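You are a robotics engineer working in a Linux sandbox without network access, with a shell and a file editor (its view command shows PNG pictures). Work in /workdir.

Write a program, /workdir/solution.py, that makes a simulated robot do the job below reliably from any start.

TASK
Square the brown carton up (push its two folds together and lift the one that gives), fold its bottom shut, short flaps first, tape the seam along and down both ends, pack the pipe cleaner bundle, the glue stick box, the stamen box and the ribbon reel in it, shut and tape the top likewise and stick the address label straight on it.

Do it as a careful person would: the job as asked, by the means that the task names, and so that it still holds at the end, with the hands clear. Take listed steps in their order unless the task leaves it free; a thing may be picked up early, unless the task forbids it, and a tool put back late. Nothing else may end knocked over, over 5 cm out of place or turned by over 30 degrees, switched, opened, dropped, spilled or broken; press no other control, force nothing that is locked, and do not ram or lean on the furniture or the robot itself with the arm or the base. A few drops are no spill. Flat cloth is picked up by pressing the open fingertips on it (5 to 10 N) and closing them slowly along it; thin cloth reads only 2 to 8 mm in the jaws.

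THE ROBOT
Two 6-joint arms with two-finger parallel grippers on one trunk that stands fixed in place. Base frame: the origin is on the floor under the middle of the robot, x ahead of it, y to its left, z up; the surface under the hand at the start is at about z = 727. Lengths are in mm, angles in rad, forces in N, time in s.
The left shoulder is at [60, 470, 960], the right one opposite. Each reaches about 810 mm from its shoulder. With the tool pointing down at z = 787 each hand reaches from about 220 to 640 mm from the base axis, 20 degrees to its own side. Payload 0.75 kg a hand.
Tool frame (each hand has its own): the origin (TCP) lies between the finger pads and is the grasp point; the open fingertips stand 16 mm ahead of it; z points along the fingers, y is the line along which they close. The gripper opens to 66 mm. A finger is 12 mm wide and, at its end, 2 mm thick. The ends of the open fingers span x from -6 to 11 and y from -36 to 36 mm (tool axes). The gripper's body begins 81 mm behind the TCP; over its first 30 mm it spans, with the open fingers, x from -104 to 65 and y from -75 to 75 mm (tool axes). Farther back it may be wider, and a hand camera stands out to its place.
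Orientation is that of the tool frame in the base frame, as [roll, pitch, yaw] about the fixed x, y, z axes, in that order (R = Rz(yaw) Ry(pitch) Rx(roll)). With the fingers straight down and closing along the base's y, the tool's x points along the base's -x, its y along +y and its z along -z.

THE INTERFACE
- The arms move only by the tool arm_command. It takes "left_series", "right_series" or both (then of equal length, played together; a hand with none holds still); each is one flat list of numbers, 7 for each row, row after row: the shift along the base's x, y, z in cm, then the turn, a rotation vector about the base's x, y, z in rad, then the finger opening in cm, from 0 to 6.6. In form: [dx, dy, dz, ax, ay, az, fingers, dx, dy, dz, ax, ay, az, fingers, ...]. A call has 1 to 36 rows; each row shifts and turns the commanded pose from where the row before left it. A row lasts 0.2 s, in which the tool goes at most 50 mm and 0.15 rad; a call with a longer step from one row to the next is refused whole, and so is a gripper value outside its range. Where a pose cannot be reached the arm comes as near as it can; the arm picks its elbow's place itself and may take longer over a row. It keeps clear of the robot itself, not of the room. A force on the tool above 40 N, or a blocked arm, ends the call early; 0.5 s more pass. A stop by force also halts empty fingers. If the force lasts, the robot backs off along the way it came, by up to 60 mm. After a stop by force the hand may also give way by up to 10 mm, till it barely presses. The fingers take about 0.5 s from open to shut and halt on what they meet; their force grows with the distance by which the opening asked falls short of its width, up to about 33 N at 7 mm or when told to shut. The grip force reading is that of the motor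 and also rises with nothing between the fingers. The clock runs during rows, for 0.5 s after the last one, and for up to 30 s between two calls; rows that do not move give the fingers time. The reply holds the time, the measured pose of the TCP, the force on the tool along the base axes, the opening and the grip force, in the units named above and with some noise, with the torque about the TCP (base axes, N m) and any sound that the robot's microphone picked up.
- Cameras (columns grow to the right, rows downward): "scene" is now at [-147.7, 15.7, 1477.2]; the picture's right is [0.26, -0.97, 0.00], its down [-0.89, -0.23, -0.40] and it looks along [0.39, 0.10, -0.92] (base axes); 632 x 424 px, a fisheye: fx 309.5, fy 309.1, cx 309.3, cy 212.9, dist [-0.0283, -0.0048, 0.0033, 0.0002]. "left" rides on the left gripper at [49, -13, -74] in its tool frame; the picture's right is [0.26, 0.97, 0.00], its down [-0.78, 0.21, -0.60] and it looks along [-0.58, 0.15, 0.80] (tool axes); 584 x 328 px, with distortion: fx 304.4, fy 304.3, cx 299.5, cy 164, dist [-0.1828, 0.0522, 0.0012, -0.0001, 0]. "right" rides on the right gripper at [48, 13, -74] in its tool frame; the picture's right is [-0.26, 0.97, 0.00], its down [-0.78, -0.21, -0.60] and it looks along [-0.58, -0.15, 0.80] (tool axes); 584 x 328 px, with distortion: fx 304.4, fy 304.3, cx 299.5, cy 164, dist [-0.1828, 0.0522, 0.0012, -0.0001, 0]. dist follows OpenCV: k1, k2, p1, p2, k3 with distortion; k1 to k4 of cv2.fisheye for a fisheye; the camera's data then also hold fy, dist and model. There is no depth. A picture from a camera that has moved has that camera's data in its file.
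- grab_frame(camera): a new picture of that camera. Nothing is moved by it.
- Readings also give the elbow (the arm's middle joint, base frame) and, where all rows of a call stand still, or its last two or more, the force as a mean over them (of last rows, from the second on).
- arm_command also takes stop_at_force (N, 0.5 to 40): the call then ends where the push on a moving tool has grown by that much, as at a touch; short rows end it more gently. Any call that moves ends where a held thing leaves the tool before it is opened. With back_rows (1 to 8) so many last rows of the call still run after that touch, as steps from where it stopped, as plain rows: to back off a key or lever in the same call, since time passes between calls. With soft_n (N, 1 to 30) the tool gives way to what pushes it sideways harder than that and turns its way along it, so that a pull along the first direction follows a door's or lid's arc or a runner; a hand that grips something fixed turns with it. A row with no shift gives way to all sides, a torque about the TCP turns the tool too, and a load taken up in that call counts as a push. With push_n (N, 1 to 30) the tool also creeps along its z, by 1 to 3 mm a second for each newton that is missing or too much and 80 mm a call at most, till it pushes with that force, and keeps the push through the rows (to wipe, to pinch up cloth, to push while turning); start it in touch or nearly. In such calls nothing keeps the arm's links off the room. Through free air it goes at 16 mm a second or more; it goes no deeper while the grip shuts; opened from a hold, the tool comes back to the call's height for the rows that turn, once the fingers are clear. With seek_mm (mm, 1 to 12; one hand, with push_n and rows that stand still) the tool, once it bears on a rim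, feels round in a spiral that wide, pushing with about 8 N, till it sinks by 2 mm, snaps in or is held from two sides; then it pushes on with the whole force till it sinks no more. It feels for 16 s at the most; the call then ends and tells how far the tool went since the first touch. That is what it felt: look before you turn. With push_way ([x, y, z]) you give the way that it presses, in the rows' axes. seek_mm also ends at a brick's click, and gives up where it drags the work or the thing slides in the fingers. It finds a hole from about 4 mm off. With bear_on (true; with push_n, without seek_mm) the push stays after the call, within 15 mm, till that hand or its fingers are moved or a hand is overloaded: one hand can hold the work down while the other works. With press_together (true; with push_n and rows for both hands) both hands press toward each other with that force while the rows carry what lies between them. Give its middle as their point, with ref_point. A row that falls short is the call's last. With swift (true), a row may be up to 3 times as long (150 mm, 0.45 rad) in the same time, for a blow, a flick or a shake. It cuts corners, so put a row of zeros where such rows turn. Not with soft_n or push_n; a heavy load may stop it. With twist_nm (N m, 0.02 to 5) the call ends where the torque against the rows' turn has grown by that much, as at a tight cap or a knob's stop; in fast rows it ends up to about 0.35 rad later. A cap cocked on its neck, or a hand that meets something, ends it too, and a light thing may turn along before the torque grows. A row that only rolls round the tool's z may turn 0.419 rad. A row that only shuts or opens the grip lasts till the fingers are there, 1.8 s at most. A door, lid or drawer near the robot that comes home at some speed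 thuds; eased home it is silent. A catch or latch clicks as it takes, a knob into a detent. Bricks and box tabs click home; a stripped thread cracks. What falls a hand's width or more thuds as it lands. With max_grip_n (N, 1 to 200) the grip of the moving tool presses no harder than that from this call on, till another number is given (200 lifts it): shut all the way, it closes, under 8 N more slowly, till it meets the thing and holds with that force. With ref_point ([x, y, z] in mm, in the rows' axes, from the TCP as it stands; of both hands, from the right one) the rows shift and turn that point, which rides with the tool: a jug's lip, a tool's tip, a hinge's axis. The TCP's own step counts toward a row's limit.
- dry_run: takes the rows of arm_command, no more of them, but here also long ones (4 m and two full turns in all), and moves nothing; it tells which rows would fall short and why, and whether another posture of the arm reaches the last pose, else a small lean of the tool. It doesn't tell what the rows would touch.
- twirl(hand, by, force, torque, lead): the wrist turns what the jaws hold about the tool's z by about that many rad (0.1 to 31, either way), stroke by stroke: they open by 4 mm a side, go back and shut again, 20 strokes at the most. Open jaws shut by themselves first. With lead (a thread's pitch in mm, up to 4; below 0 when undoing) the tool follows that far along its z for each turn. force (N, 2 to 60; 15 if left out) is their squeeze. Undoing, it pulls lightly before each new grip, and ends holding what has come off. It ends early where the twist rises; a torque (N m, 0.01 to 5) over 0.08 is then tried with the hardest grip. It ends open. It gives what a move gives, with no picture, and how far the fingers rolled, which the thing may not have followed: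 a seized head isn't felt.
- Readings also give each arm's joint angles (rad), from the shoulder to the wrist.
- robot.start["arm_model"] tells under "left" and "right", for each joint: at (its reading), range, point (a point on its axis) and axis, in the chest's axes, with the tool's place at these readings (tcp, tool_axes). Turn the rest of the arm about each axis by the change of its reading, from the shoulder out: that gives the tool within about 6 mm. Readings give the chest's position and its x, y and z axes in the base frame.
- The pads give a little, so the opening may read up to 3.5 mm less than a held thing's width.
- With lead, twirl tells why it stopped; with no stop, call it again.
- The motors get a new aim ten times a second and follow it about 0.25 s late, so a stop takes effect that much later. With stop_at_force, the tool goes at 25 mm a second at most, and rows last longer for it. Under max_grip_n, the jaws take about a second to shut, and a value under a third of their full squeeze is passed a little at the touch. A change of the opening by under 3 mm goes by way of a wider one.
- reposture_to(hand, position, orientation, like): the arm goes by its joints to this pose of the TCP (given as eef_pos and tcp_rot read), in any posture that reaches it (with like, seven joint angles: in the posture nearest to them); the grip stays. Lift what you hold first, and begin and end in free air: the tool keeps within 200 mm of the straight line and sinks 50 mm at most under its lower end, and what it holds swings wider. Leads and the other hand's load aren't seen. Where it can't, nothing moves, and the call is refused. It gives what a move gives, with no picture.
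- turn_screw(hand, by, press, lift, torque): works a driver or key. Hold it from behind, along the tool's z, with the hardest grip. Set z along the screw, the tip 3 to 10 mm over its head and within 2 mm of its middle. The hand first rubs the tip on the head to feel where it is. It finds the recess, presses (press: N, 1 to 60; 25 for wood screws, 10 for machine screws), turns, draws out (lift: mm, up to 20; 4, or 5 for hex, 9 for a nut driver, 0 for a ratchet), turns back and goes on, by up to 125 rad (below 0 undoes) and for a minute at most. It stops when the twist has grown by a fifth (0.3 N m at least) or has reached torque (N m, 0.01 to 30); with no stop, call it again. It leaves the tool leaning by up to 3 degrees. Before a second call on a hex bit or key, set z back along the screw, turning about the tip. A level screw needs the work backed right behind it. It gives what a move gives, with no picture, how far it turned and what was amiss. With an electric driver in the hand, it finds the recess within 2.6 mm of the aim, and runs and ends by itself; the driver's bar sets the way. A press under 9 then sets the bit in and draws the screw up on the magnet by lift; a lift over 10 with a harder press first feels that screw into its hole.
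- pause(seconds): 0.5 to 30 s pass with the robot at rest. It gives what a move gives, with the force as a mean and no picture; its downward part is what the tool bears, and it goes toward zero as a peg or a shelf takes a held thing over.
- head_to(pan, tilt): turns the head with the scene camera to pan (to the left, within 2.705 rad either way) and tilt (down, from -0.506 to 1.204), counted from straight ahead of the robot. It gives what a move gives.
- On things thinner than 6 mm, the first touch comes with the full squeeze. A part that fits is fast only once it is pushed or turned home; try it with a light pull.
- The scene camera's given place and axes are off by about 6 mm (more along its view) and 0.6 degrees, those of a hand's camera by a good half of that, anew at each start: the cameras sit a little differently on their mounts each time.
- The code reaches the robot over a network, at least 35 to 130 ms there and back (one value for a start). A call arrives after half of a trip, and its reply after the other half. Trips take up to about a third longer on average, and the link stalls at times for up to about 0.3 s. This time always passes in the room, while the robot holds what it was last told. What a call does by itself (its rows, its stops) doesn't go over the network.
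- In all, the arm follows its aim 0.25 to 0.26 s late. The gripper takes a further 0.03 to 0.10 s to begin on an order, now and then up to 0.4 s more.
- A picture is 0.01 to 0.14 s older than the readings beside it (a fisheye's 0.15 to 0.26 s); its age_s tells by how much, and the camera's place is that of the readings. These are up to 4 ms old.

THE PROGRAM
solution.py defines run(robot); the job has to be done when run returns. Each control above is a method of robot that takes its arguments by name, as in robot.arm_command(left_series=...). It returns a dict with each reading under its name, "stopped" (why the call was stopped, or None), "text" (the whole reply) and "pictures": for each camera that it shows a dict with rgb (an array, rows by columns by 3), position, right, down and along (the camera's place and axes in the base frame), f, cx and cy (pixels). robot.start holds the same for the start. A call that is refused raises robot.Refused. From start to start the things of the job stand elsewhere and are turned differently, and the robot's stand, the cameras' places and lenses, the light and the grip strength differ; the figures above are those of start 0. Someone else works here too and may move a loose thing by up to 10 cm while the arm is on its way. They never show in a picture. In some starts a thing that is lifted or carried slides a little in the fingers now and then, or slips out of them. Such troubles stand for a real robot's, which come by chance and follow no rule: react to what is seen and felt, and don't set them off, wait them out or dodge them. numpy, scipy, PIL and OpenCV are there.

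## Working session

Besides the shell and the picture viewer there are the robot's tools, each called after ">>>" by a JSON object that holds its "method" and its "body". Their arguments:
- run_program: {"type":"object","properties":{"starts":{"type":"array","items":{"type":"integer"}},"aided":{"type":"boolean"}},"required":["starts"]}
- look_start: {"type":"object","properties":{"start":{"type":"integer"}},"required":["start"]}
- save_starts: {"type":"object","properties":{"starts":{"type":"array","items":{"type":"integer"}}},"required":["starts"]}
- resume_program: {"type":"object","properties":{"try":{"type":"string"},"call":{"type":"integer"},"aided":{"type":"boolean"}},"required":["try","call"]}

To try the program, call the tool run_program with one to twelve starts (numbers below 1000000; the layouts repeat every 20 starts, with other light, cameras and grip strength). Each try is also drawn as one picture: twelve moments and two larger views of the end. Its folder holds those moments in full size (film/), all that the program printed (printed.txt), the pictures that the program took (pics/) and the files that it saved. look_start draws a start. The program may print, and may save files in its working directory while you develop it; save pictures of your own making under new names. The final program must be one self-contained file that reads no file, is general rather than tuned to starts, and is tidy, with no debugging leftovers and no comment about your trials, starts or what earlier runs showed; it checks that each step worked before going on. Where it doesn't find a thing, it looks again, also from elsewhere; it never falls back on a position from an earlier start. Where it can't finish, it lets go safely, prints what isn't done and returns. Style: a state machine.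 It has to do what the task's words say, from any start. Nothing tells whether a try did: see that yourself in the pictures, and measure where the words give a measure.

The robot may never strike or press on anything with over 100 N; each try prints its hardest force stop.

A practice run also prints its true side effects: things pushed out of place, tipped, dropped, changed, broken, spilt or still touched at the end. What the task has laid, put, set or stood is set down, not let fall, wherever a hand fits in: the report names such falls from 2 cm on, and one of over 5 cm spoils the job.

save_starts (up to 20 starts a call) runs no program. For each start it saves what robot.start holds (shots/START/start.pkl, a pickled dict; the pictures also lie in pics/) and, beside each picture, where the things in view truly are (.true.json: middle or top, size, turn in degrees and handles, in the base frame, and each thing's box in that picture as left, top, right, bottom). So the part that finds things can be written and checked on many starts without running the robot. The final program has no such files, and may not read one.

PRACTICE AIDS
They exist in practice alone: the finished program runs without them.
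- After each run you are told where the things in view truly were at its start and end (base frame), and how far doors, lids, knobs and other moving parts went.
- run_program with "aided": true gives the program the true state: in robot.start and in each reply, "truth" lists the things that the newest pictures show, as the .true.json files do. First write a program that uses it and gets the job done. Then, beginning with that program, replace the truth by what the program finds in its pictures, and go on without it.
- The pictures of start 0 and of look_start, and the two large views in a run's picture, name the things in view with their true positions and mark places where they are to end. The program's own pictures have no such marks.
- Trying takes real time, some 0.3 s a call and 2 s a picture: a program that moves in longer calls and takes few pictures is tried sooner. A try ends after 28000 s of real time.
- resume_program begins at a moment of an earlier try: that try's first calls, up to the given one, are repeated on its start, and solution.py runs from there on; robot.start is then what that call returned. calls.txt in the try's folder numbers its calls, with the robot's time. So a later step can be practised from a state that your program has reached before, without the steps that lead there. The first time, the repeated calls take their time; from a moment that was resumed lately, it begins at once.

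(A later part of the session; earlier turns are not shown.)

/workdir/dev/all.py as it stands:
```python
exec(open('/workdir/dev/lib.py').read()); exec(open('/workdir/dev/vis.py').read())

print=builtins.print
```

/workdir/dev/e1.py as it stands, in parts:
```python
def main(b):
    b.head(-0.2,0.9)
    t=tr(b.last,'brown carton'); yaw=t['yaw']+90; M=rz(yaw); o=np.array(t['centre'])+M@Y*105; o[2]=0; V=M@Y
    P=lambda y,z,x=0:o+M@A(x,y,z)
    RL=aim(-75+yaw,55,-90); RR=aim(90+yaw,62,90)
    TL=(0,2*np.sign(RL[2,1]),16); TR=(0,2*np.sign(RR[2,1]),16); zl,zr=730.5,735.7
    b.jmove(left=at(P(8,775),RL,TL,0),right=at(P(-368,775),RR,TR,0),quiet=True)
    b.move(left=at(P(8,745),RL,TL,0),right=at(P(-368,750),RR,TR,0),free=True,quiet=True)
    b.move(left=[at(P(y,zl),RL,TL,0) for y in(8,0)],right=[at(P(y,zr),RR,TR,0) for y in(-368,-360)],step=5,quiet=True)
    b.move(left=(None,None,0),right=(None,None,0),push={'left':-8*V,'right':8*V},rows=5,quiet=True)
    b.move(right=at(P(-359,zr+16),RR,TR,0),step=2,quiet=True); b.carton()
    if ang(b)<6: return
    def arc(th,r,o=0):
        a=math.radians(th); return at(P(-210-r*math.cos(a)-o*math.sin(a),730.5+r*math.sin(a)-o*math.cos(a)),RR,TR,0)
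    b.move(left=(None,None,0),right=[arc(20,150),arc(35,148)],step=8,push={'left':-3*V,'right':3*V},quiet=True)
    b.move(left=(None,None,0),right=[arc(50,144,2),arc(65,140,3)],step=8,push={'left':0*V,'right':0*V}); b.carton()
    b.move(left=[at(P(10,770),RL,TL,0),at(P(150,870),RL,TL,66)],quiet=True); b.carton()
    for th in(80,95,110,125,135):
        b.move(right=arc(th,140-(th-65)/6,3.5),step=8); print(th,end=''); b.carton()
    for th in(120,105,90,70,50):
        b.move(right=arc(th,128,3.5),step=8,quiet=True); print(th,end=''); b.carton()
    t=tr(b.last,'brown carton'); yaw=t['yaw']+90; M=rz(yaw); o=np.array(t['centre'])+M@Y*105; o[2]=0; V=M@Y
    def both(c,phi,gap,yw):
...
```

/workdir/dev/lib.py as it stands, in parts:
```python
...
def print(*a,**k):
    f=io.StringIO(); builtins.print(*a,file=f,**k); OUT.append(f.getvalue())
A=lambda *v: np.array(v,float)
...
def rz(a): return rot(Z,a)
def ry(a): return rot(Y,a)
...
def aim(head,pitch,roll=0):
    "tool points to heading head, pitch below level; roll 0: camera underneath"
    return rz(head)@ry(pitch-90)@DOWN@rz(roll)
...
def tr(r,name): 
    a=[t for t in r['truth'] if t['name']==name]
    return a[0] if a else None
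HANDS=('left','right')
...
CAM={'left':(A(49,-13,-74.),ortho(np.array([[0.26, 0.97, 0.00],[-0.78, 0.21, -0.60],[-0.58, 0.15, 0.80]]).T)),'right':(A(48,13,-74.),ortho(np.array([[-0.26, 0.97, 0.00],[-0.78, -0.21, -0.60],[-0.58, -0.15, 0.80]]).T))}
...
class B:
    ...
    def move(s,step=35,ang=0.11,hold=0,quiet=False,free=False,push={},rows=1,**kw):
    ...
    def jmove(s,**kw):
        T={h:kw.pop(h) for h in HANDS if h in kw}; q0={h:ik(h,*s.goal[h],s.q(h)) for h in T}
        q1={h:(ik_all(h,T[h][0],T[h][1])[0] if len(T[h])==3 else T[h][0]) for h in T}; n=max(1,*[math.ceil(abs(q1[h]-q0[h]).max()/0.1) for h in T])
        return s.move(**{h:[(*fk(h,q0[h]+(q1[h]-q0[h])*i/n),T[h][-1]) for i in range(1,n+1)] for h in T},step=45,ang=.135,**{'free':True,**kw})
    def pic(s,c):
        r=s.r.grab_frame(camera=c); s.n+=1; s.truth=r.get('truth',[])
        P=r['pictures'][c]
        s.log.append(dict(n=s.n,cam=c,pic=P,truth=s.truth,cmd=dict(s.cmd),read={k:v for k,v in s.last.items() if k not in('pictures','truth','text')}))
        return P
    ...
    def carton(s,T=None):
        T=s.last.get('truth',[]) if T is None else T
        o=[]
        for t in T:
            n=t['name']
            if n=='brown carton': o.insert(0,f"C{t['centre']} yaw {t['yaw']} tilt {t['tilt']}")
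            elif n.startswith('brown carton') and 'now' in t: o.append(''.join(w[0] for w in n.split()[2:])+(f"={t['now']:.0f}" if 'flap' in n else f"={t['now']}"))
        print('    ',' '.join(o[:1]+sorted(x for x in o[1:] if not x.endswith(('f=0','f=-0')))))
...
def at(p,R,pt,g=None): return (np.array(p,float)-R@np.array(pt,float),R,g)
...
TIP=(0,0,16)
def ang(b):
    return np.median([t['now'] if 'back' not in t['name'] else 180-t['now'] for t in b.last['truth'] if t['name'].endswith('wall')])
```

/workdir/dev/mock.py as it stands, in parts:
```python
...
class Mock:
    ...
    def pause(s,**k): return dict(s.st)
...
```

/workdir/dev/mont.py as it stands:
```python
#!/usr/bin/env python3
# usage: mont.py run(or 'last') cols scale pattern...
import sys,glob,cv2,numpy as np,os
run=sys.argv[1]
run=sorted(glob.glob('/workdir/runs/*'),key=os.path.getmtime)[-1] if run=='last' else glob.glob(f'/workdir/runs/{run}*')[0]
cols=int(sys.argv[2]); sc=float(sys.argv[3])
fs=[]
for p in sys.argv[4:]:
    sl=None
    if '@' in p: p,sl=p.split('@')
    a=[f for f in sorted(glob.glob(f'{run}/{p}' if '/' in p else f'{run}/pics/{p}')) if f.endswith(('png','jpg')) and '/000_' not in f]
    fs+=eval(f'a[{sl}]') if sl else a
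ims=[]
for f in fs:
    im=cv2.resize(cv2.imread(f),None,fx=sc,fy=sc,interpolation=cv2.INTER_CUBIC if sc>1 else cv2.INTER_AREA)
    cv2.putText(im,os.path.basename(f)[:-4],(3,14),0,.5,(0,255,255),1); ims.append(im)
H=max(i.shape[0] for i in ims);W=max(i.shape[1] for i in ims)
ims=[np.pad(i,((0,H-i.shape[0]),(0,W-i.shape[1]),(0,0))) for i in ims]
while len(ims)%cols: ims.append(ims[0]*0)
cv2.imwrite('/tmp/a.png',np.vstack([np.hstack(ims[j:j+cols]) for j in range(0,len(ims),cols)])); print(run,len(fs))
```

View /tmp/a.png

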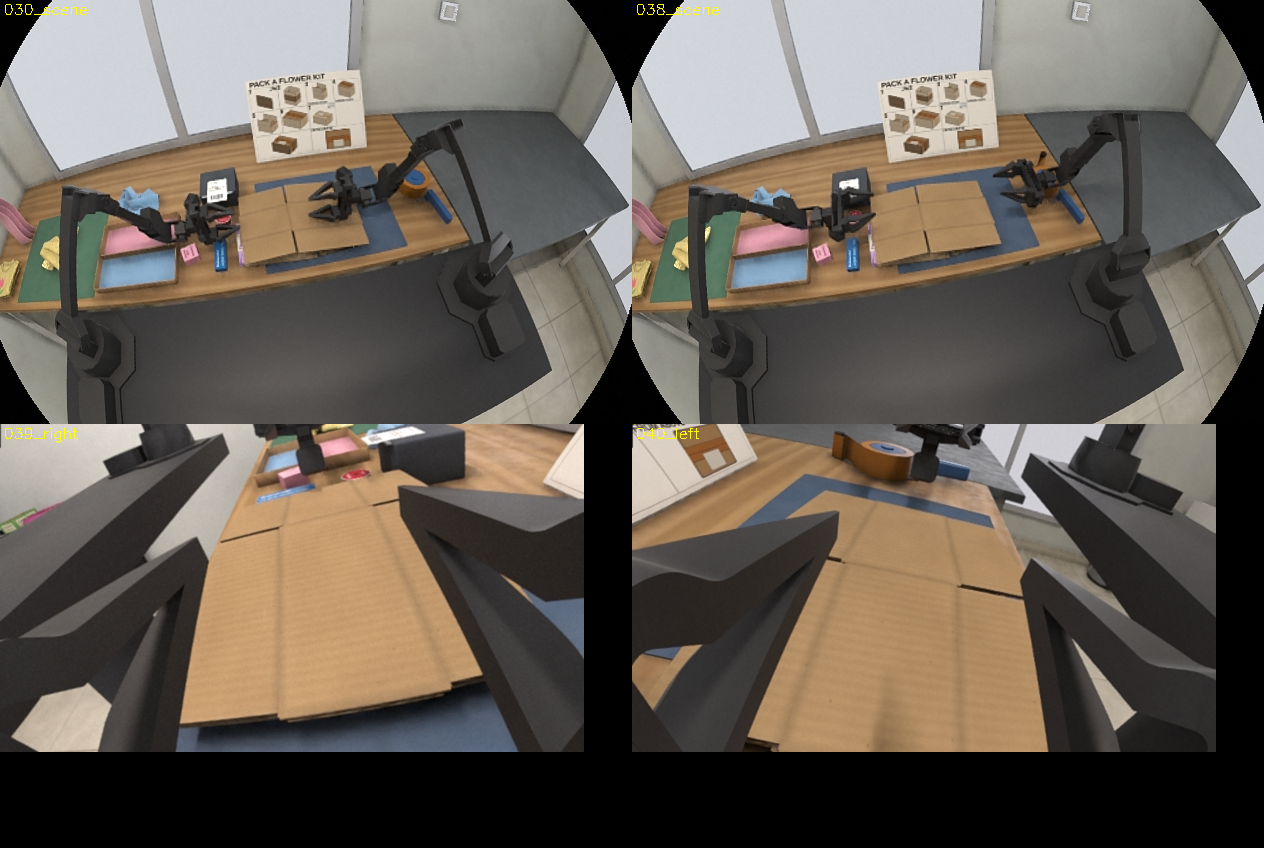

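```bash
cd /workdir && python3 - <<'E'
s=open('dev/e1.py').read()
a=s.index("    b.move(left=(None,None,0),right=[arc(20"); z=s.index("    t=tr(b.last,'brown carton'); yaw=t['yaw']+90; M=rz(yaw); o=np.array(t['centre'])+M@Y*105; o[2]=0; V=M@Y\n    def both")
s=s[:a]+"""    b.move(left=(None,None,0),right=[arc(t,150) for t in(20,30,40)],step=10,push={'left':-2*V,'right':2*V},quiet=True)
    b.move(left=(None,None,0),right=[arc(t,148) for t in(50,60,70,82)],step=10,push={'left':0*V,'right':0*V}); b.carton()
    b.move(left=[at(P(15,735),RL,TL,0),at(P(25,770),RL,TL,0),at(P(150,870),RL,TL,66)],quiet=True); b.carton()
    if ang(b)<60 and 'MOCK' not in globals(): return
    for th in(95,110,125,135):
        b.move(right=arc(th,147.5),step=8); print(th,end=''); b.carton()
    for th in(120,105,90,80):
        b.move(right=arc(th,148),step=8,quiet=True); print(th,end=''); b.carton()
    b.move(right=arc(75,175),step=8); b.carton(); b.last=b.r.pause(seconds=2); b.carton()
    if ang(b)<60 and 'MOCK' not in globals(): return
"""+s[z:]
s=s.replace("55,-90","52,-90")
open('dev/e1.py','w').write(s)
E
cat dev/lib.py dev/e1.py > solution.py; python3 dev/mock.py
```

```text
mock ok
```

>>> {"method": "run_program", "body": {"starts": [16], "aided": true}}

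```text
start 16: the program ran to its end; ended at 19 s after 9 calls; force stops 0; side effects: none; picture: runs/018_start16/film.png
truly, at the start (base frame, mm): brown carton middle [433.0, -105.0, 729.0], turned -90.0 degrees; pipe cleaner bundle middle [383.0, 82.0, 737.0], turned 0.0 degrees; brown carton inside top [388.0, -105.0, 805.0], turned -90.0 degrees; glue stick box middle [363.0, 155.0, 734.0], turned -2.0 degrees; stamen box middle [376.0, 247.0, 739.0], turned -163.0 degrees; ribbon reel middle [488.0, 140.0, 737.0], turned 92.0 degrees; address label middle [556.0, 145.0, 800.0], turned -90.0 degrees; brown carton front bottom flap middle [344.0, -105.0, 729.0], turned to 0.0 degrees (shut 90.0, open 0.0); brown carton back bottom flap middle [344.0, -255.0, 738.0], turned to 0.0 degrees (shut 90.0, open 0.0); brown carton left bottom flap middle [348.0, -75.0, 735.0], turned to 0.0 degrees (shut 90.0, open 0.0); brown carton back wall middle [433.0, -255.0, 738.0], turned to 178.0 degrees (shut 90.0, open 0.0); brown carton left wall middle [433.0, -75.0, 735.0], turned to 2.0 degrees (shut 90.0, open 0.0); brown carton front top flap middle [522.0, -105.0, 729.0], turned to 0.0 degrees (shut 90.0, open 0.0); brown carton back top flap middle [522.0, -255.0, 738.0], turned to 0.0 degrees (shut 90.0, open 0.0); brown carton left top flap middle [518.0, -75.0, 735.0], turned to 0.0 degrees (shut 90.0, open 0.0); label feeder middle [594.0, 145.0, 762.0], turned -90.0 degrees
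truly, at the end (base frame, mm): brown carton middle [426.0, 1.0, 767.0], turned -90.0 degrees; pipe cleaner bundle middle [382.0, 86.0, 737.0], turned 1.0 degrees; brown carton inside top [382.0, -27.0, 839.0], turned -90.0 degrees; glue stick box middle [363.0, 155.0, 734.0], turned -2.0 degrees; stamen box middle [376.0, 247.0, 739.0], turned -163.0 degrees; ribbon reel middle [488.0, 140.0, 737.0], turned 92.0 degrees; address label middle [556.0, 145.0, 800.0], turned -90.0 degrees; brown carton back wall middle [426.0, -150.0, 778.0], turned to 155.6 degrees (shut 90.0, open 0.0); brown carton left wall middle [426.0, 23.0, 813.0], turned to 24.4 degrees (shut 90.0, open 0.0); brown carton back top flap middle [515.0, -150.0, 778.0], turned to 0.0 degrees (shut 90.0, open 0.0); brown carton back bottom flap middle [338.0, -150.0, 778.0], turned to 0.0 degrees (shut 90.0, open 0.0); brown carton left top flap middle [511.0, 23.0, 813.0], turned to 0.0 degrees (shut 90.0, open 0.0); brown carton left bottom flap middle [341.0, 23.0, 813.0], turned to 0.0 degrees (shut 90.0, open 0.0); brown carton right bottom flap middle [342.0, -173.0, 733.0], turned to 1.2 degrees (shut 90.0, open 0.0); label feeder middle [594.0, 145.0, 762.0], turned -90.0 degrees; brown carton front top flap middle [515.0, 1.0, 768.0], turned to 1.0 degrees (shut 90.0, open 0.0)
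truly, parts that move: brown carton front bottom flap turns from 90 (shut) to 0 (open) degrees: 0 at the start, 0 to 0.4 on the way, 0.4 at the end; brown carton back bottom flap turns from 90 (shut) to 0 (open) degrees: 0 at the start, 0 to 0 on the way, 0 at the end; brown carton left bottom flap turns from 90 (shut) to 0 (open) degrees: 0 at the start, 0 to 0 on the way, 0 at the end; brown carton back wall turns from 90 (shut) to 0 (open) degrees: 178 at the start, 100.9 to 178 on the way, 155.6 at the end; brown carton left wall turns from 90 (shut) to 0 (open) degrees: 2 at the start, 2 to 79.1 on the way, 24.4 at the end; brown carton front top flap turns from 90 (shut) to 0 (open) degrees: 0 at the start, 0 to 1 on the way, 1 at the end; brown carton back top flap turns from 90 (shut) to 0 (open) degrees: 0 at the start, 0 to 0 on the way, 0 at the end; brown carton left top flap turns from 90 (shut) to 0 (open) degrees: 0 at the start, 0 to 0 on the way, 0 at the end
```

```bash
cd /workdir && dev/pr; python3 dev/mont.py last 2 1 '*'
```

```text
     C[433.0, -106.0, 729.0] yaw -90.0 tilt 0 bw=172.4 lw=7.6
#8 17s l [435.3  14.1 741.6] e [ 5.3  3.1 -0.3] [ 0.1 -0.6  0.3] F [-1  2  0] w 0.0
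#8 17s r [ 434.1 -245.9  891.5] e [ 1.1 -6.   1.3] [ 0.2  0.1 -0.5] F [-4 -4  4] w 0.0
     C[435.0, -103.0, 730.0] yaw -88.0 tilt 1 bw=100.9 lw=79.1
     C[426.0, 1.0, 767.0] yaw -90.0 tilt 22 bw=155.6 ftf=1 lw=24.4Traceback (most recent call last):
  File "/workdir/dev/mont.py", line 17, in <module>
    H=max(i.shape[0] for i in ims);W=max(i.shape[1] for i in ims)
ValueError: max() iterable argument is empty
```

```bash
cd /workdir
python3 - <<'E'
s=open('dev/e1.py').read()
a=s.index("    b.move(left=(None,None,0),right=[arc(t,148)"); z=s.index("    t=tr(b.last,'brown carton'); yaw=t['yaw']+90; M=rz(yaw); o=np.array(t['centre'])+M@Y*105; o[2]=0; V=M@Y\n    def both")
s=s[:a]+"""    b.move(left=(None,None,0),right=[arc(t,150) for t in(50,60,72)],step=10); b.carton()
    def larc(ph,out=0):
        a=math.radians(ph); return at(P(-210+210*math.cos(a)+out,730.5+210*math.sin(a)),aim(-75+yaw,52-ph/2.5,-90),TL,0)
    for ph in(15,30,45,60,75):
        b.move(left=larc(ph),step=10); print(ph+72,end=''); b.carton()
    b.pic('scene');b.pic('right');b.pic('left')
    for ph,F in((60,1.5),(45,1),(30,.5),(18,0)):
        b.move(left=larc(ph),right=arc(72,150),step=10,quiet=True,push={'left':-F*V,'right':F*V}); print(ph+72,end=''); b.carton()
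    b.move(left=larc(1),right=arc(89,150),step=8,quiet=True); b.carton()
    b.move(left=larc(1,20),right=arc(70,160),step=8,quiet=True); b.carton()
    b.move(left=[at(P(30,770),RL,TL,0),at(P(100,870),RL,TL,66)],quiet=True); b.carton()
    if ang(b)<60 and 'MOCK' not in globals(): return
"""+s[z:]
open('dev/e1.py','w').write(s)
E
cat dev/lib.py dev/e1.py > solution.py; python3 dev/mock.py
```

```text
mock ok
```

>>> {"method": "run_program", "body": {"starts": [16], "aided": true}}

```text
start 16: the program ran to its end; ended at 56 s after 36 calls; force stops 0; side effects: none; picture: runs/019_start16/film.png
truly, at the start (base frame, mm): brown carton middle [433.0, -105.0, 729.0], turned -90.0 degrees; pipe cleaner bundle middle [383.0, 82.0, 737.0], turned 0.0 degrees; brown carton inside top [388.0, -105.0, 805.0], turned -90.0 degrees; glue stick box middle [363.0, 155.0, 734.0], turned -2.0 degrees; stamen box middle [376.0, 247.0, 739.0], turned -163.0 degrees; ribbon reel middle [488.0, 140.0, 737.0], turned 92.0 degrees; address label middle [556.0, 145.0, 800.0], turned -90.0 degrees; brown carton front bottom flap middle [344.0, -105.0, 729.0], turned to 0.0 degrees (shut 90.0, open 0.0); brown carton back bottom flap middle [344.0, -255.0, 738.0], turned to 0.0 degrees (shut 90.0, open 0.0); brown carton left bottom flap middle [348.0, -75.0, 735.0], turned to 0.0 degrees (shut 90.0, open 0.0); brown carton back wall middle [433.0, -255.0, 738.0], turned to 178.0 degrees (shut 90.0, open 0.0); brown carton left wall middle [433.0, -75.0, 735.0], turned to 2.0 degrees (shut 90.0, open 0.0); brown carton front top flap middle [522.0, -105.0, 729.0], turned to 0.0 degrees (shut 90.0, open 0.0); brown carton back top flap middle [522.0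, -255.0, 738.0], turned to 0.0 degrees (shut 90.0, open 0.0); brown carton left top flap middle [518.0, -75.0, 735.0], turned to 0.0 degrees (shut 90.0, open 0.0); label feeder middle [594.0, 145.0, 762.0], turned -90.0 degrees
truly, at the end (base frame, mm): brown carton middle [312.0, -110.0, 853.0], turned -91.0 degrees; pipe cleaner bundle middle [383.0, 83.0, 737.0], turned 0.0 degrees; brown carton inside top [388.0, -111.0, 898.0], turned -91.0 degrees; glue stick box middle [363.0, 155.0, 734.0], turned -2.0 degrees; stamen box middle [376.0, 247.0, 739.0], turned -163.0 degrees; ribbon reel middle [488.0, 140.0, 737.0], turned 92.0 degrees; address label middle [556.0, 145.0, 800.0], turned -90.0 degrees; brown carton right wall middle [387.0, -217.0, 853.0], turned to 90.8 degrees (shut 90.0, open 0.0); brown carton left wall middle [390.0, -3.0, 853.0], turned to 90.8 degrees (shut 90.0, open 0.0); brown carton right bottom flap middle [387.0, -217.0, 938.0], turned to -0.0 degrees (shut 90.0, open 0.0); brown carton left bottom flap middle [390.0, -3.0, 938.0], turned to 0.0 degrees (shut 90.0, open 0.0); brown carton right top flap middle [387.0, -217.0, 769.0], turned to -0.0 degrees (shut 90.0, open 0.0); brown carton left top flap middle [390.0, -3.0, 769.0], turned to 0.0 degrees (shut 90.0, open 0.0); brown carton back wall middle [465.0, -110.0, 853.0], turned to 89.2 degrees (shut 90.0, open 0.0); brown carton back bottom flap middle [465.0, -110.0, 942.0], turned to 0.1 degrees (shut 90.0, open 0.0); brown carton back top flap middle [465.0, -110.0, 765.0], turned to 0.6 degrees (shut 90.0, open 0.0)
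truly, parts that move: brown carton front bottom flap turns from 90 (shut) to 0 (open) degrees: 0 at the start, 0 to 0 on the way, 0 at the end; brown carton back bottom flap turns from 90 (shut) to 0 (open) degrees: 0 at the start, 0 to 0.1 on the way, 0.1 at the end; brown carton left bottom flap turns from 90 (shut) to 0 (open) degrees: 0 at the start, 0 to 0 on the way, 0 at the end; brown carton back wall turns from 90 (shut) to 0 (open) degrees: 178 at the start, 45 to 178 on the way, 89.2 at the end; brown carton left wall turns from 90 (shut) to 0 (open) degrees: 2 at the start, 2 to 135 on the way, 90.8 at the end; brown carton front top flap turns from 90 (shut) to 0 (open) degrees: 0 at the start, 0 to 0.2 on the way, -0 at the end; brown carton back top flap turns from 90 (shut) to 0 (open) degrees: 0 at the start, 0 to 0.6 on the way, 0.6 at the end; brown carton left top flap turns from 90 (shut) to 0 (open) degrees: 0 at the start, 0 to 0 on the way, 0 at the end
```

```bash
cd /workdir && dev/pr; python3 dev/mont.py last 3 0.8 '*'
```

```text
     C[433.0, -106.0, 729.0] yaw -90.0 tilt 0 bw=172.5 lw=7.5
#8 16s l [438.1  17.4 741.2] e [ 8.1  6.4 -0.7] [ 0.1 -0.1  1. ] F [-1  7  4] w 0.0
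#8 16s r [ 430.8 -265.   885.6] e [-2.2  0.6 -0.8] [0.2 0.5 0.5] F [ 1 -2 -2] w 0.0
     C[435.0, -100.0, 730.0] yaw -90.0 tilt 0 bw=110.3 lw=69.7
#9 18s l [424.8   5.  788. ] e [-4.9 -0.  -7. ] [ 0.4  0.3 -0.5] F [ 5 -2 -4] w 0.0
87     C[428.0, -110.0, 754.0] yaw -87.0 tilt 14 bw=93.4 lw=86.6
#10 20s l [424.1 -16.2 838.6] e [-5.4 -1.1 -5.7] [ 0.4  0.3 -0.8] F [ 2  0 -3] w 0.0
102     C[428.0, -121.0, 779.0] yaw -87.0 tilt 29 bw=76.9 lw=103.1
#11 22s l [423.1 -50.1 882.4] e [-6.2 -2.5 -3.9] [ 0.3  0.4 -0.8] F [ 0  1 -4] w 0.0
117     C[427.0, -140.0, 801.0] yaw -86.0 tilt 44 bw=60.4 lw=119.6
#12 23s l [423.  -92.7 917.5] e [-6.1 -2.3 -0.6] [ 0.   0.2 -0.7] F [-3  8  2] w 0.0
132     C[425.0, -160.0, 820.0] yaw -87.0 tilt 60 bw=45.0 lw=135.0
#13 25s l [ 456.5 -123.5  947.2] e [27.5 17.1  9.7] [-0.9 -0.   3. ] F [-1 15  6] w 0.0
147     C[452.0, -169.0, 841.0] yaw -99.0 tilt 73 bw=45.0 lw=135.0
132     C[427.0, -162.0, 818.0] yaw -86.0 tilt 59 bw=45.3 lw=134.7 rw=134.7
117     C[428.0, -139.0, 801.0] yaw -87.0 tilt 43 bw=61.2 lw=118.8 rw=118.8
102     C[429.0, -121.0, 781.0] yaw -88.0 tilt 30 bw=76.3 lw=103.7 rw=103.7
90     C[431.0, -112.0, 760.0] yaw -88.0 tilt 18 bw=89.8 lw=90.2 rw=90.2
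     C[431.0, -108.0, 729.0] yaw -89.0 tilt 0 bw=90.4 lw=89.6 rw=89.6
     C[431.0, -108.0, 729.0] yaw -89.0 tilt 0 bw=93.0 lw=87.0 rw=87.0
     C[431.0, -108.0, 729.0] yaw -89.0 tilt 0 bw=93.0 lw=87.0 rw=87.0
#25 43s l [410.6  44.4 836.5] e [-2.8  0.7 -0.5] [-0.2  0.  -0.2] F [-3  2  3] w 66.1
#25 43s r [ 417.2 -259.3  837.7] e [-1.5  1.   0.7] [0.1 0.5 0.4] F [-3  0  1] w 66.1
     C[431.0, -108.0, 729.0] yaw -89.0 tilt 0 bw=93.0 lw=87.0 rw=87.0
#26 44s l [415.8  16.3 837.6] e [2.  0.6 0.6] [-0.4  0.   0. ] F [-3  2  3] w 66.1
#26 44s r [ 418.  -234.6  836.6] e [-0.1 -2.3 -0.4] [ 0.1 -0.  -0. ] F [-2 -1  3] w 66.1
     C[431.0, -108.0, 729.0] yaw -89.0 tilt 0 bw=91.2 lw=88.8 rw=88.8
#27 46s l [415.7  14.3 836.9] e [ 1.8  0.6 -0.1] [-0.2  0.3  0.3] F [-4 10  5] w 65.3
#27 46s r [ 419.6 -232.7  836.5] e [ 1.5 -2.5 -0.5] [ 0.1 -0.2 -0.4] F [-4 -9  3] w 65.9
     C[432.0, -108.0, 729.0] yaw -88.0 tilt 0 bw=90.4 lw=89.6 rw=89.6
#29 47s l [416.2  15.2 921. ] e [ 2.3  1.5 -6. ] [0.3 0.4 0.5] F [ 4  4 -4] w 66.1
#29 47s r [ 417.8 -231.3  924.3] e [-0.3 -1.  -2.7] [-0.1  0.2  0.1] F [ 3 -6 -3] w 66.1
     C[432.0, -107.0, 815.0] yaw -89.0 tilt 1 bw=91.1 lw=88.9 rw=88.9
#30 51s l [421.1  13.8 907.7] e [ 3.1  1.8 -0.8] [ 0.4 -0.1  0.1] F [-1  9  2] w 66.1
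#30 51s r [ 418.4 -232.2  907.4] e [ 0.4 -0.2 -1.1] [-0.2 -0.2  0.2] F [ 2 -7  1] w 66.1
     C[312.0, -109.0, 892.0] yaw -91.0 tilt 90 bw=88.8 lw=91.2 rw=91.2
#31 53s l [419.2  13.1 868.8] e [1.2 1.1 0.3] [ 0.2  0.1 -0.3] F [-4 10  4] w 66.1
#31 53s r [ 417.5 -233.   871.7] e [-0.5 -1.   3.2] [0.4 0.1 0.3] F [-3 -6  6] w 66.1
     C[310.0, -109.0, 855.0] yaw -91.0 tilt 90 bw=88.9 lw=91.1 rw=91.1
     C[312.0, -110.0, 853.0] yaw -91.0 tilt 90 btf=1 bw=89.2 lw=90.8 rw=90.8
{'name': 'brown carton', 'centre': [312.0, -110.0, 853.0], 'yaw': -91.0, 'tilt': 90}
{'name': 'brown carton inside', 'top': [388.0, -111.0, 898.0], 'yaw': -91.0}
{'name': 'brown carton right wall', 'centre': [387.0, -217.0, 853.0], 'axis': [0.0, 0.0, 1.0], 'pivot': [312.0, -215.0, 853.0], 'now': 90.8}
{'name': 'brown carton left wall', 'centre': [390.0, -3.0, 853.0], 'axis': [0.0, 0.0, 1.0], 'pivot': [465.0, -5.0, 853.0], 'now': 90.8}
{'name': 'brown carton right bottom flap', 'centre': [387.0, -217.0, 938.0], 'axis': [-1.0, 0.0, 0.0], 'pivot': [387.0, -217.0, 900.0], 'now': -0.0}
{'name': 'brown carton left bottom flap', 'centre': [390.0, -3.0, 938.0], 'axis': [1.0, 0.0, 0.0], 'pivot': [390.0, -3.0, 900.0], 'now': 0.0}
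{'name': 'brown carton left top flap', 'centre': [390.0, -3.0, 769.0], 'axis': [-1.0, 0.0, 0.0], 'pivot': [390.0, -3.0, 807.0], 'now': 0.0}
{'name': 'brown carton back wall', 'centre': [465.0, -110.0, 853.0], 'axis': [0.0, 0.0, 1.0], 'pivot': [462.0, -215.0, 853.0], 'now': 89.2}
{'name': 'brown carton back bottom flap', 'centre': [465.0, -110.0, 942.0], 'axis': [-0.01, -1.0, 0.0], 'pivot': [465.0, -110.0, 904.0], 'now': 0.1}
{'name': 'brown carton back top flap', 'centre': [465.0, -110.0, 765.0], 'axis': [0.01, 1.0, 0.0], 'pivot': [465.0, -110.0, 803.0], 'now': 0.6}
{'name': 'brown carton front bottom flap', 'centre': [312.0, -110.0, 942.0], 'axis': [0.01, 1.0, 0.0], 'pivot': [312.0, -110.0, 904.0], 'now': 0.0}
/workdir/runs/019_start16 7
```

View /tmp/a.png

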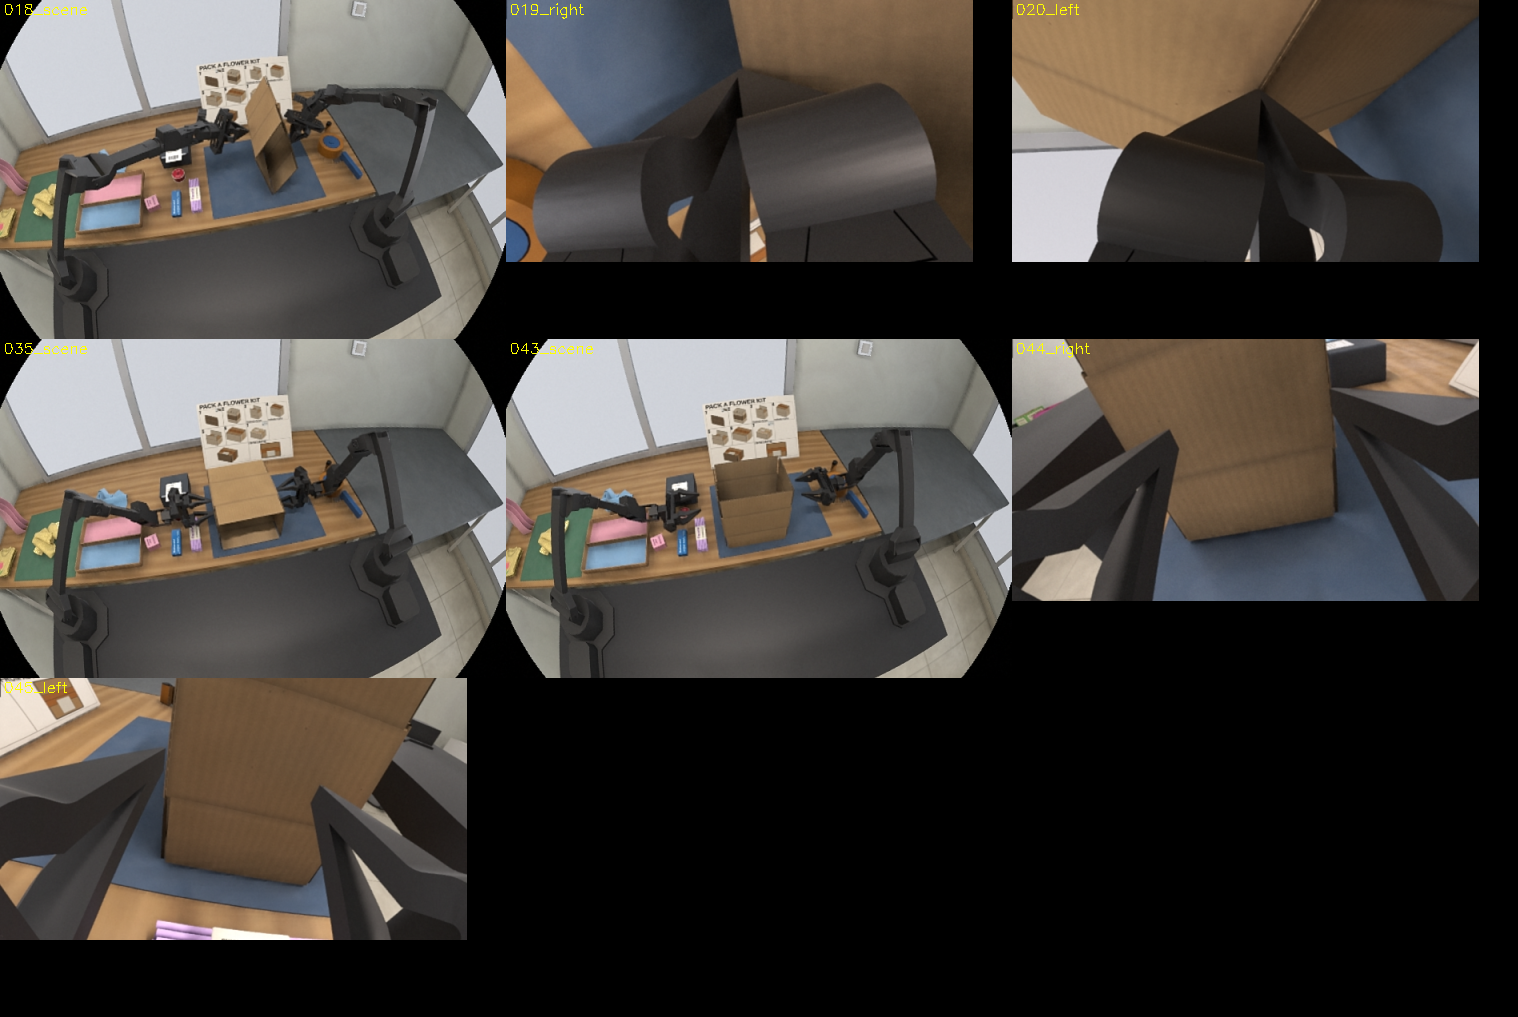

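```bash
cd /workdir && cp dev/e1.py dev/ok_square.py
tail -2 runs/019_start16/calls.txt
```

```text
35 56.1 s grab_frame
36 56.2 s grab_frame
```

```bash
cd /workdir && cat > dev/e2.py <<'E'
def main(b):
    c=A(388.5,-110,853); M=rz(-1)
    def sf(h,a,r=50,o=3):
        s=1 if h=='left' else -1; t=math.radians(a)
        return at(c+M@A(0,s*(107-r*math.sin(t)+o*math.cos(t)),47+r*math.cos(t)+o*math.sin(t)),M@aim(-90*s,np.interp(a,[0,90,135],[15,50,64]),180),TIP,0)
    b.move(**{h:sf(h,0,50,30) for h in HANDS},free=True)
    for a in(0,15,30):
        b.move(right=sf('right',a),step=6); b.carton()
    b.move(right=sf('right',0,50,10),step=6,quiet=True); b.carton()
    for top in(90,135):
        for a in([0,20,40],[60,75,90],[105],[120],[135])[:2 if top==90 else 5]:
            b.move(**{h:[sf(h,x) for x in a] for h in HANDS},step=8,quiet=top>90 and a[-1]<100); print(a[-1],end=''); b.carton()
        b.move(**{h:[sf(h,x) for x in range(top-15,-1,-15)] for h in HANDS},step=12,quiet=True); b.carton()
    b.last=b.r.pause(seconds=10); b.carton()
    b.pic('scene')
E
cat dev/lib.py dev/e2.py > solution.py; python3 dev/mock.py 019
```

```text
mock ok
```

>>> {"method": "resume_program", "body": {"try": "019_start16", "call": 33, "aided": true}}

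```text
start 16: the program ran to its end; ended at 92 s after 16 calls; force stops 0; side effects: none; picture: runs/020_start16/film.png
truly, at the start (base frame, mm): brown carton middle [433.0, -105.0, 729.0], turned -90.0 degrees; pipe cleaner bundle middle [383.0, 82.0, 737.0], turned 0.0 degrees; brown carton inside top [388.0, -105.0, 805.0], turned -90.0 degrees; glue stick box middle [363.0, 155.0, 734.0], turned -2.0 degrees; stamen box middle [376.0, 247.0, 739.0], turned -163.0 degrees; ribbon reel middle [488.0, 140.0, 737.0], turned 92.0 degrees; address label middle [556.0, 145.0, 800.0], turned -90.0 degrees; brown carton front bottom flap middle [344.0, -105.0, 729.0], turned to 0.0 degrees (shut 90.0, open 0.0); brown carton back bottom flap middle [344.0, -255.0, 738.0], turned to 0.0 degrees (shut 90.0, open 0.0); brown carton left bottom flap middle [348.0, -75.0, 735.0], turned to 0.0 degrees (shut 90.0, open 0.0); brown carton back wall middle [433.0, -255.0, 738.0], turned to 178.0 degrees (shut 90.0, open 0.0); brown carton left wall middle [433.0, -75.0, 735.0], turned to 2.0 degrees (shut 90.0, open 0.0); brown carton front top flap middle [522.0, -105.0, 729.0], turned to 0.0 degrees (shut 90.0, open 0.0); brown carton back top flap middle [522.0, -255.0, 738.0], turned to 0.0 degrees (shut 90.0, open 0.0); brown carton left top flap middle [518.0, -75.0, 735.0], turned to 0.0 degrees (shut 90.0, open 0.0); label feeder middle [594.0, 145.0, 762.0], turned -90.0 degrees
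truly, at the end (base frame, mm): brown carton middle [313.0, -99.0, 853.0], turned -93.0 degrees; pipe cleaner bundle middle [383.0, 83.0, 737.0], turned 0.0 degrees; brown carton inside top [389.0, -103.0, 898.0], turned -93.0 degrees; glue stick box middle [363.0, 155.0, 734.0], turned -2.0 degrees; stamen box middle [376.0, 247.0, 739.0], turned -163.0 degrees; ribbon reel middle [488.0, 140.0, 737.0], turned 92.0 degrees; address label middle [556.0, 145.0, 800.0], turned -90.0 degrees; brown carton left bottom flap middle [392.0, -29.0, 924.0], turned to 50.8 degrees (shut 90.0, open 0.0); brown carton right bottom flap middle [387.0, -177.0, 914.0], turned to 68.1 degrees (shut 90.0, open 0.0); brown carton right wall middle [384.0, -213.0, 853.0], turned to 87.4 degrees (shut 90.0, open 0.0); brown carton left wall middle [395.0, 1.0, 853.0], turned to 87.4 degrees (shut 90.0, open 0.0); brown carton front bottom flap middle [312.0, -99.0, 942.0], turned to -1.5 degrees (shut 90.0, open 0.0); brown carton back bottom flap middle [467.0, -113.0, 942.0], turned to -1.5 degrees (shut 90.0, open 0.0); brown carton back wall middle [466.0, -113.0, 853.0], turned to 92.6 degrees (shut 90.0, open 0.0); brown carton right top flap middle [383.0, -213.0, 769.0], turned to -0.0 degrees (shut 90.0, open 0.0); brown carton left top flap middle [395.0, 1.0, 769.0], turned to 0.0 degrees (shut 90.0, open 0.0)
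truly, parts that move: brown carton front bottom flap turns from 90 (shut) to 0 (open) degrees: 0 at the start, -1.5 to 0 on the way, -1.5 at the end; brown carton back bottom flap turns from 90 (shut) to 0 (open) degrees: 0 at the start, -1.5 to 0.1 on the way, -1.5 at the end; brown carton left bottom flap turns from 90 (shut) to 0 (open) degrees: 0 at the start, 0 to 95.5 on the way, 50.8 at the end; brown carton back wall turns from 90 (shut) to 0 (open) degrees: 178 at the start, 45 to 178 on the way, 92.6 at the end; brown carton left wall turns from 90 (shut) to 0 (open) degrees: 2 at the start, 2 to 135 on the way, 87.4 at the end; brown carton front top flap turns from 90 (shut) to 0 (open) degrees: 0 at the start, 0 to 2.7 on the way, 1.4 at the end; brown carton back top flap turns from 90 (shut) to 0 (open) degrees: 0 at the start, -0.4 to 2.3 on the way, 0.5 at the end; brown carton left top flap turns from 90 (shut) to 0 (open) degrees: 0 at the start, 0 to 0 on the way, 0 at the end
```

```bash
cd /workdir && dev/pr; tail -1 runs/020*/calls.txt
```

```text
#1 57s l [390.3  42.6 959.8] e [-0.9  0.1  5.7] [-0.5 -0.3 -0.3] F [ 0  1 -3] w 0.0
#1 57s r [ 386.5 -263.   954.9] e [ 0.6 -0.6  0.8] [0.3 0.1 0.2] F [ 4 -1 -2] w 0.0
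#2 59s r [ 384.8 -235.2  953.1] e [-1.5  0.3 -1.1] [-0.3 -0.1  0. ] F [-2 -2  1] w 0.0
     C[312.0, -110.0, 853.0] yaw -91.0 tilt 90 btf=1 bw=89.5 lw=90.5
#3 60s r [ 385.3 -222.5  953.7] e [-1.3 -0.6 -1. ] [-0.2  0.   0. ] F [-1  0 -3] w 0.0
     C[312.0, -92.0, 853.0] yaw -91.0 tilt 90 btf=1 bw=93.6 lw=86.4
#4 61s r [ 385.5 -209.3  951.9] e [-1.3 -0.4 -0. ] [-0.2  0.1  0. ] F [ 0  0 -3] w 0.0
     C[312.0, -79.0, 853.0] yaw -90.0 tilt 90 btf=1 bw=94.1 lw=85.9
     C[312.0, -79.0, 853.0] yaw -90.0 tilt 90 btf=1 bw=94.1 lw=85.9
#6 66s l [399.9 -11.6 953.2] e [9.8 7.5 4.9] [-0.2 -0.3  1.2] F [-4  9  3] w 0.0
#6 66s r [ 392.1 -208.2  948.8] e [ 5.2 -7.3  0.5] [-0.2 -0.2 -1.4] F [-1 -5  0] w 0.0
40     C[320.0, -95.0, 853.0] yaw -92.0 tilt 90 btf=2 bw=95.8 fbf=-1 lbf=31 lw=84.2
#7 68s l [396.6 -39.4 924.7] e [7.  3.3 9.5] [-0.6 -0.8  0.5] F [-3  4  3] w 0.0
#7 68s r [ 389.5 -177.6  920.5] e [ 2.2 -0.3  5.3] [ 0.4 -0.7 -0.4] F [-5 -3  6] w 0.0
90     C[317.0, -96.0, 853.0] yaw -93.0 tilt 90 bbf=-2 bw=92.7 fbf=-2 ftf=3 lbf=79 lw=87.3
     C[313.0, -98.0, 853.0] yaw -91.0 tilt 90 bbf=-2 bw=93.9 fbf=-2 ftf=2 lbf=39 lw=86.1
40     C[313.0, -98.0, 853.0] yaw -91.0 tilt 90 bbf=-2 bw=94.0 fbf=-2 ftf=2 lbf=39 lw=86.0
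90     C[317.0, -99.0, 853.0] yaw -92.0 tilt 90 bbf=-2 btf=1 bw=92.6 fbf=-2 lbf=80 lw=87.4
#11 76s l [393.  -43.9 917.1] e [ 3.3 -1.1 14.1] [-1.5 -0.8  0.4] F [-4  5  6] w 0.0
#11 76s r [ 386.3 -174.7  906.3] e [-1.   2.5  3.3] [ 0.3 -0.4  0. ] F [-3 -2  5] w 0.0
105     C[316.0, -99.0, 853.0] yaw -92.0 tilt 90 bbf=-2 btf=1 bw=92.6 fbf=-2 lbf=89 lw=87.4
#12 77s l [394.2 -42.1 914.3] e [ 4.4 -2.4 23. ] [-2.1 -0.9  0.6] F [-4  6 14] w 0.0
#12 77s r [ 387.5 -177.9  895.4] e [0.2 2.4 4. ] [ 0.2 -0.7  0.1] F [-3 -1  4] w 0.0
120     C[316.0, -99.0, 853.0] yaw -92.0 tilt 90 bbf=-2 btf=1 bw=92.5 fbf=-1 lbf=92 lw=87.5
#13 78s l [395.7 -38.2 912.9] e [ 5.9 -4.7 31.7] [-3.3 -1.   0.9] F [-3  6 17] w 0.0
#13 78s r [ 387.6 -182.3  886.7] e [0.4 4.2 5.5] [ 0.5 -1.   0.7] F [-3 -2  5] w 0.0
135     C[316.0, -99.0, 853.0] yaw -92.0 tilt 90 bbf=-2 btf=1 bw=92.6 fbf=-1 lbf=96 lw=87.4
     C[313.0, -99.0, 853.0] yaw -93.0 tilt 90 bbf=-2 bw=92.6 fbf=-2 ftf=1 lbf=51 lw=87.4
     C[313.0, -99.0, 853.0] yaw -93.0 tilt 90 bbf=-2 bw=92.6 fbf=-2 ftf=1 lbf=51 lw=87.4
49 92.4 s grab_frame
```

```bash
cd /workdir && cat > dev/e2.py <<'E'
def main(b):
    c=A(388.5,-110,853); M=rz(-1)
    def sf(h,a,r=50,o=3):
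        s=1 if h=='left' else -1; t=math.radians(a)
        return at(c+M@A(0,s*(107-r*math.sin(t)+o*math.cos(t)),47+r*math.cos(t)+o*math.sin(t)),M@aim(-90*s,np.interp(a,[0,90,135],[15,50,64]),-90*s),TIP,0)
    def ff(a,F,d): 
        t=math.radians(a); return {h:F*(-s*d*math.cos(t)-Z*math.sin(t)) for h,s in(('left',1),('right',-1))}
    b.move(**{h:sf(h,0,50,25) for h in HANDS},free=True,quiet=True)
    b.move(**{h:sf(h,0,50,3) for h in HANDS},step=8,quiet=True)
    for a in([20,40],[60,75,90],[105,120],[135],[142]):
        b.move(**{h:[sf(h,x) for x in a] for h in HANDS},step=8,push=ff(a[-1],2,Y)); print(a[-1],end=''); b.carton()
    b.move(**{h:[sf(h,x) for x in range(120,-1,-15)]+[sf(h,0,100,30)] for h in HANDS},step=15,quiet=True,push=ff(0,0,Y)); b.carton()
    def lf(h,a,r=55,o=4):
        s=-1 if h=='left' else 1; t=math.radians(a)
        return at(c+M@A(s*(76.7-r*math.sin(t)+o*math.cos(t)),0,51+r*math.cos(t)+o*math.sin(t)),M@aim(-62 if s<0 else 115,35,180),TIP,0)
    b.move(**{h:[lf(h,0,100,20),lf(h,0,55,20)] for h in HANDS},free=True,quiet=True)
    b.move(**{h:lf(h,0) for h in HANDS},step=8,quiet=True)
    for a in([20,40],[60,75],[90]):
        b.move(**{h:[lf(h,x) for x in a] for h in HANDS},step=8,push=ff(a[-1],2.5,-X)); print(a[-1],end=''); b.carton()
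    b.pic('scene')
    b.move(**{h:[lf(h,x) for x in(75,60,45,30)] for h in HANDS},step=10,push=ff(0,0,X),quiet=True)
    b.move(**{h:(b.goal[h][0]+A(0,s*120,40),None,66) for h,s in(('left',1),('right',-1))},quiet=True); b.carton()
    b.pic('scene');b.pic('left')
    for p in([420,-500,900],[560,-500,880],[620,-520,820],[400,-530,830]):
        R=aim(0,90,180)@ry(-30)
        b.jmove(right=(A(*p),R,66),quiet=True,hold=1); b.pic('right')
    b.carton()
E
cat dev/lib.py dev/e2.py > solution.py; python3 dev/mock.py 019; python3 - <<'E'
exec(open('/workdir/dev/all.py').read())
for a in(-30,30): print((aim(0,90,180)@ry(a)@CAM['right'][1])[:,2]*100)
E
```

```text
[-90.1  15.2 -40.5]
[-10.   15.2 -98.3]Traceback (most recent call last):
  File "/workdir/dev/mock.py", line 24, in <module>
    G['main'](B(Mock(*a))); print('mock ok')
    ~~~~~~~~~^^^^^^^^^^^^^
  File "<string>", line 178, in main
  File "<string>", line 107, in move
RuntimeError: left limit at [ 310.6  -63.9 1011.1] [ 64.3  16.3  99.4  54.2   2.  103.2] from [ 62.4  15.6 101.8 116.5   5.   34.3]
```

```bash
cd /workdir && sed -i 's/aim(-62 if s<0 else 115,35,180)/(aim(-62,50,180) if s<0 else aim(115,35,180))/; s/ry(-30)/ry(30)/' dev/e2.py; cat dev/lib.py dev/e2.py > solution.py; python3 dev/mock.py 019 -v | tail -22
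```

```text
left [ 36.  26. 106. 104.  56. -37.]
right [  3.  14. 126.  84.  77. -51.]
left [ 38.  29. 100. 104.  54. -34.]
right [  7.  15. 124.  87.  75. -50.]
left [44. 30. 89. 76. 42. -5.]
right [ 17.  10. 119.  75.  59. -33.]
left [49. 37. 72. 37. 46. 33.]
right [ 27.  13. 112.  52.  48.  -8.]
left [50. 41. 66. 25. 53. 44.]
right [ 29.  15. 110.  38.  46.   4.]
left [50. 42. 64. 19. 56. 47.]
right [ 30.  16. 109.  32.  46.  10.]
left [50. 40. 66. 20. 55. 46.]
right [ 29.  16. 111.  33.  45.   8.]
left [ 34.  20. 103.  97.  56. -26.]
right [  2.   7. 122.  81.  80. -41.]Traceback (most recent call last):
  File "/workdir/dev/mock.py", line 24, in <module>
    G['main'](B(Mock(*a))); print('mock ok')
    ~~~~~~~~~^^^^^^^^^^^^^
  File "<string>", line 178, in main
  File "<string>", line 107, in move
RuntimeError: left limit at [ 304.5  -75.6 1014.2] [ 66.9  20.   84.1  -6.7  28.1 171.7] from [ 65.7  18.4  88.2  -4.7  22.9 163.6]
```

```bash
cd /workdir && sed -i 's/(aim(-62,50,180) if s<0 else aim(115,35,180))/(aim(-62,50,-90) if s<0 else aim(115,35,90))/' dev/e2.py; cat dev/lib.py dev/e2.py > solution.py; python3 dev/mock.py 019 -v | tail -18
```

```text
right [ 21.  41.  61.  56.  86. -13.]
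left [ 67.  29.  72.  -6.  39. 103.]
right [ 22.  36.  66.  56.  84. -15.]
left [62. 33. 68. -2. 39. 97.]
right [ 25.  30.  79.  57.  80. -20.]
left [61. 36. 67.  1. 37. 94.]
right [ 25.  30.  87.  59.  75. -25.]
left [61. 38. 69.  1. 35. 93.]
right [ 25.  31.  88.  59.  73. -27.]
left [64. 30. 69. -3. 40. 99.]
right [ 23.  32.  76.  56.  81. -18.]
left [57.  9. 96.  6. 35. 86.]
right [  9.  22.  83.  53.  93. -25.]
right [ -7.  -6. 133.   9.  24. 164.]
right [ -4.  20. 104.   5.  28. 170.]
right [ -7.  35.  90.   8.  25. 166.]
right [-14.   3. 142.  58.  10. 108.]
mock ok
```

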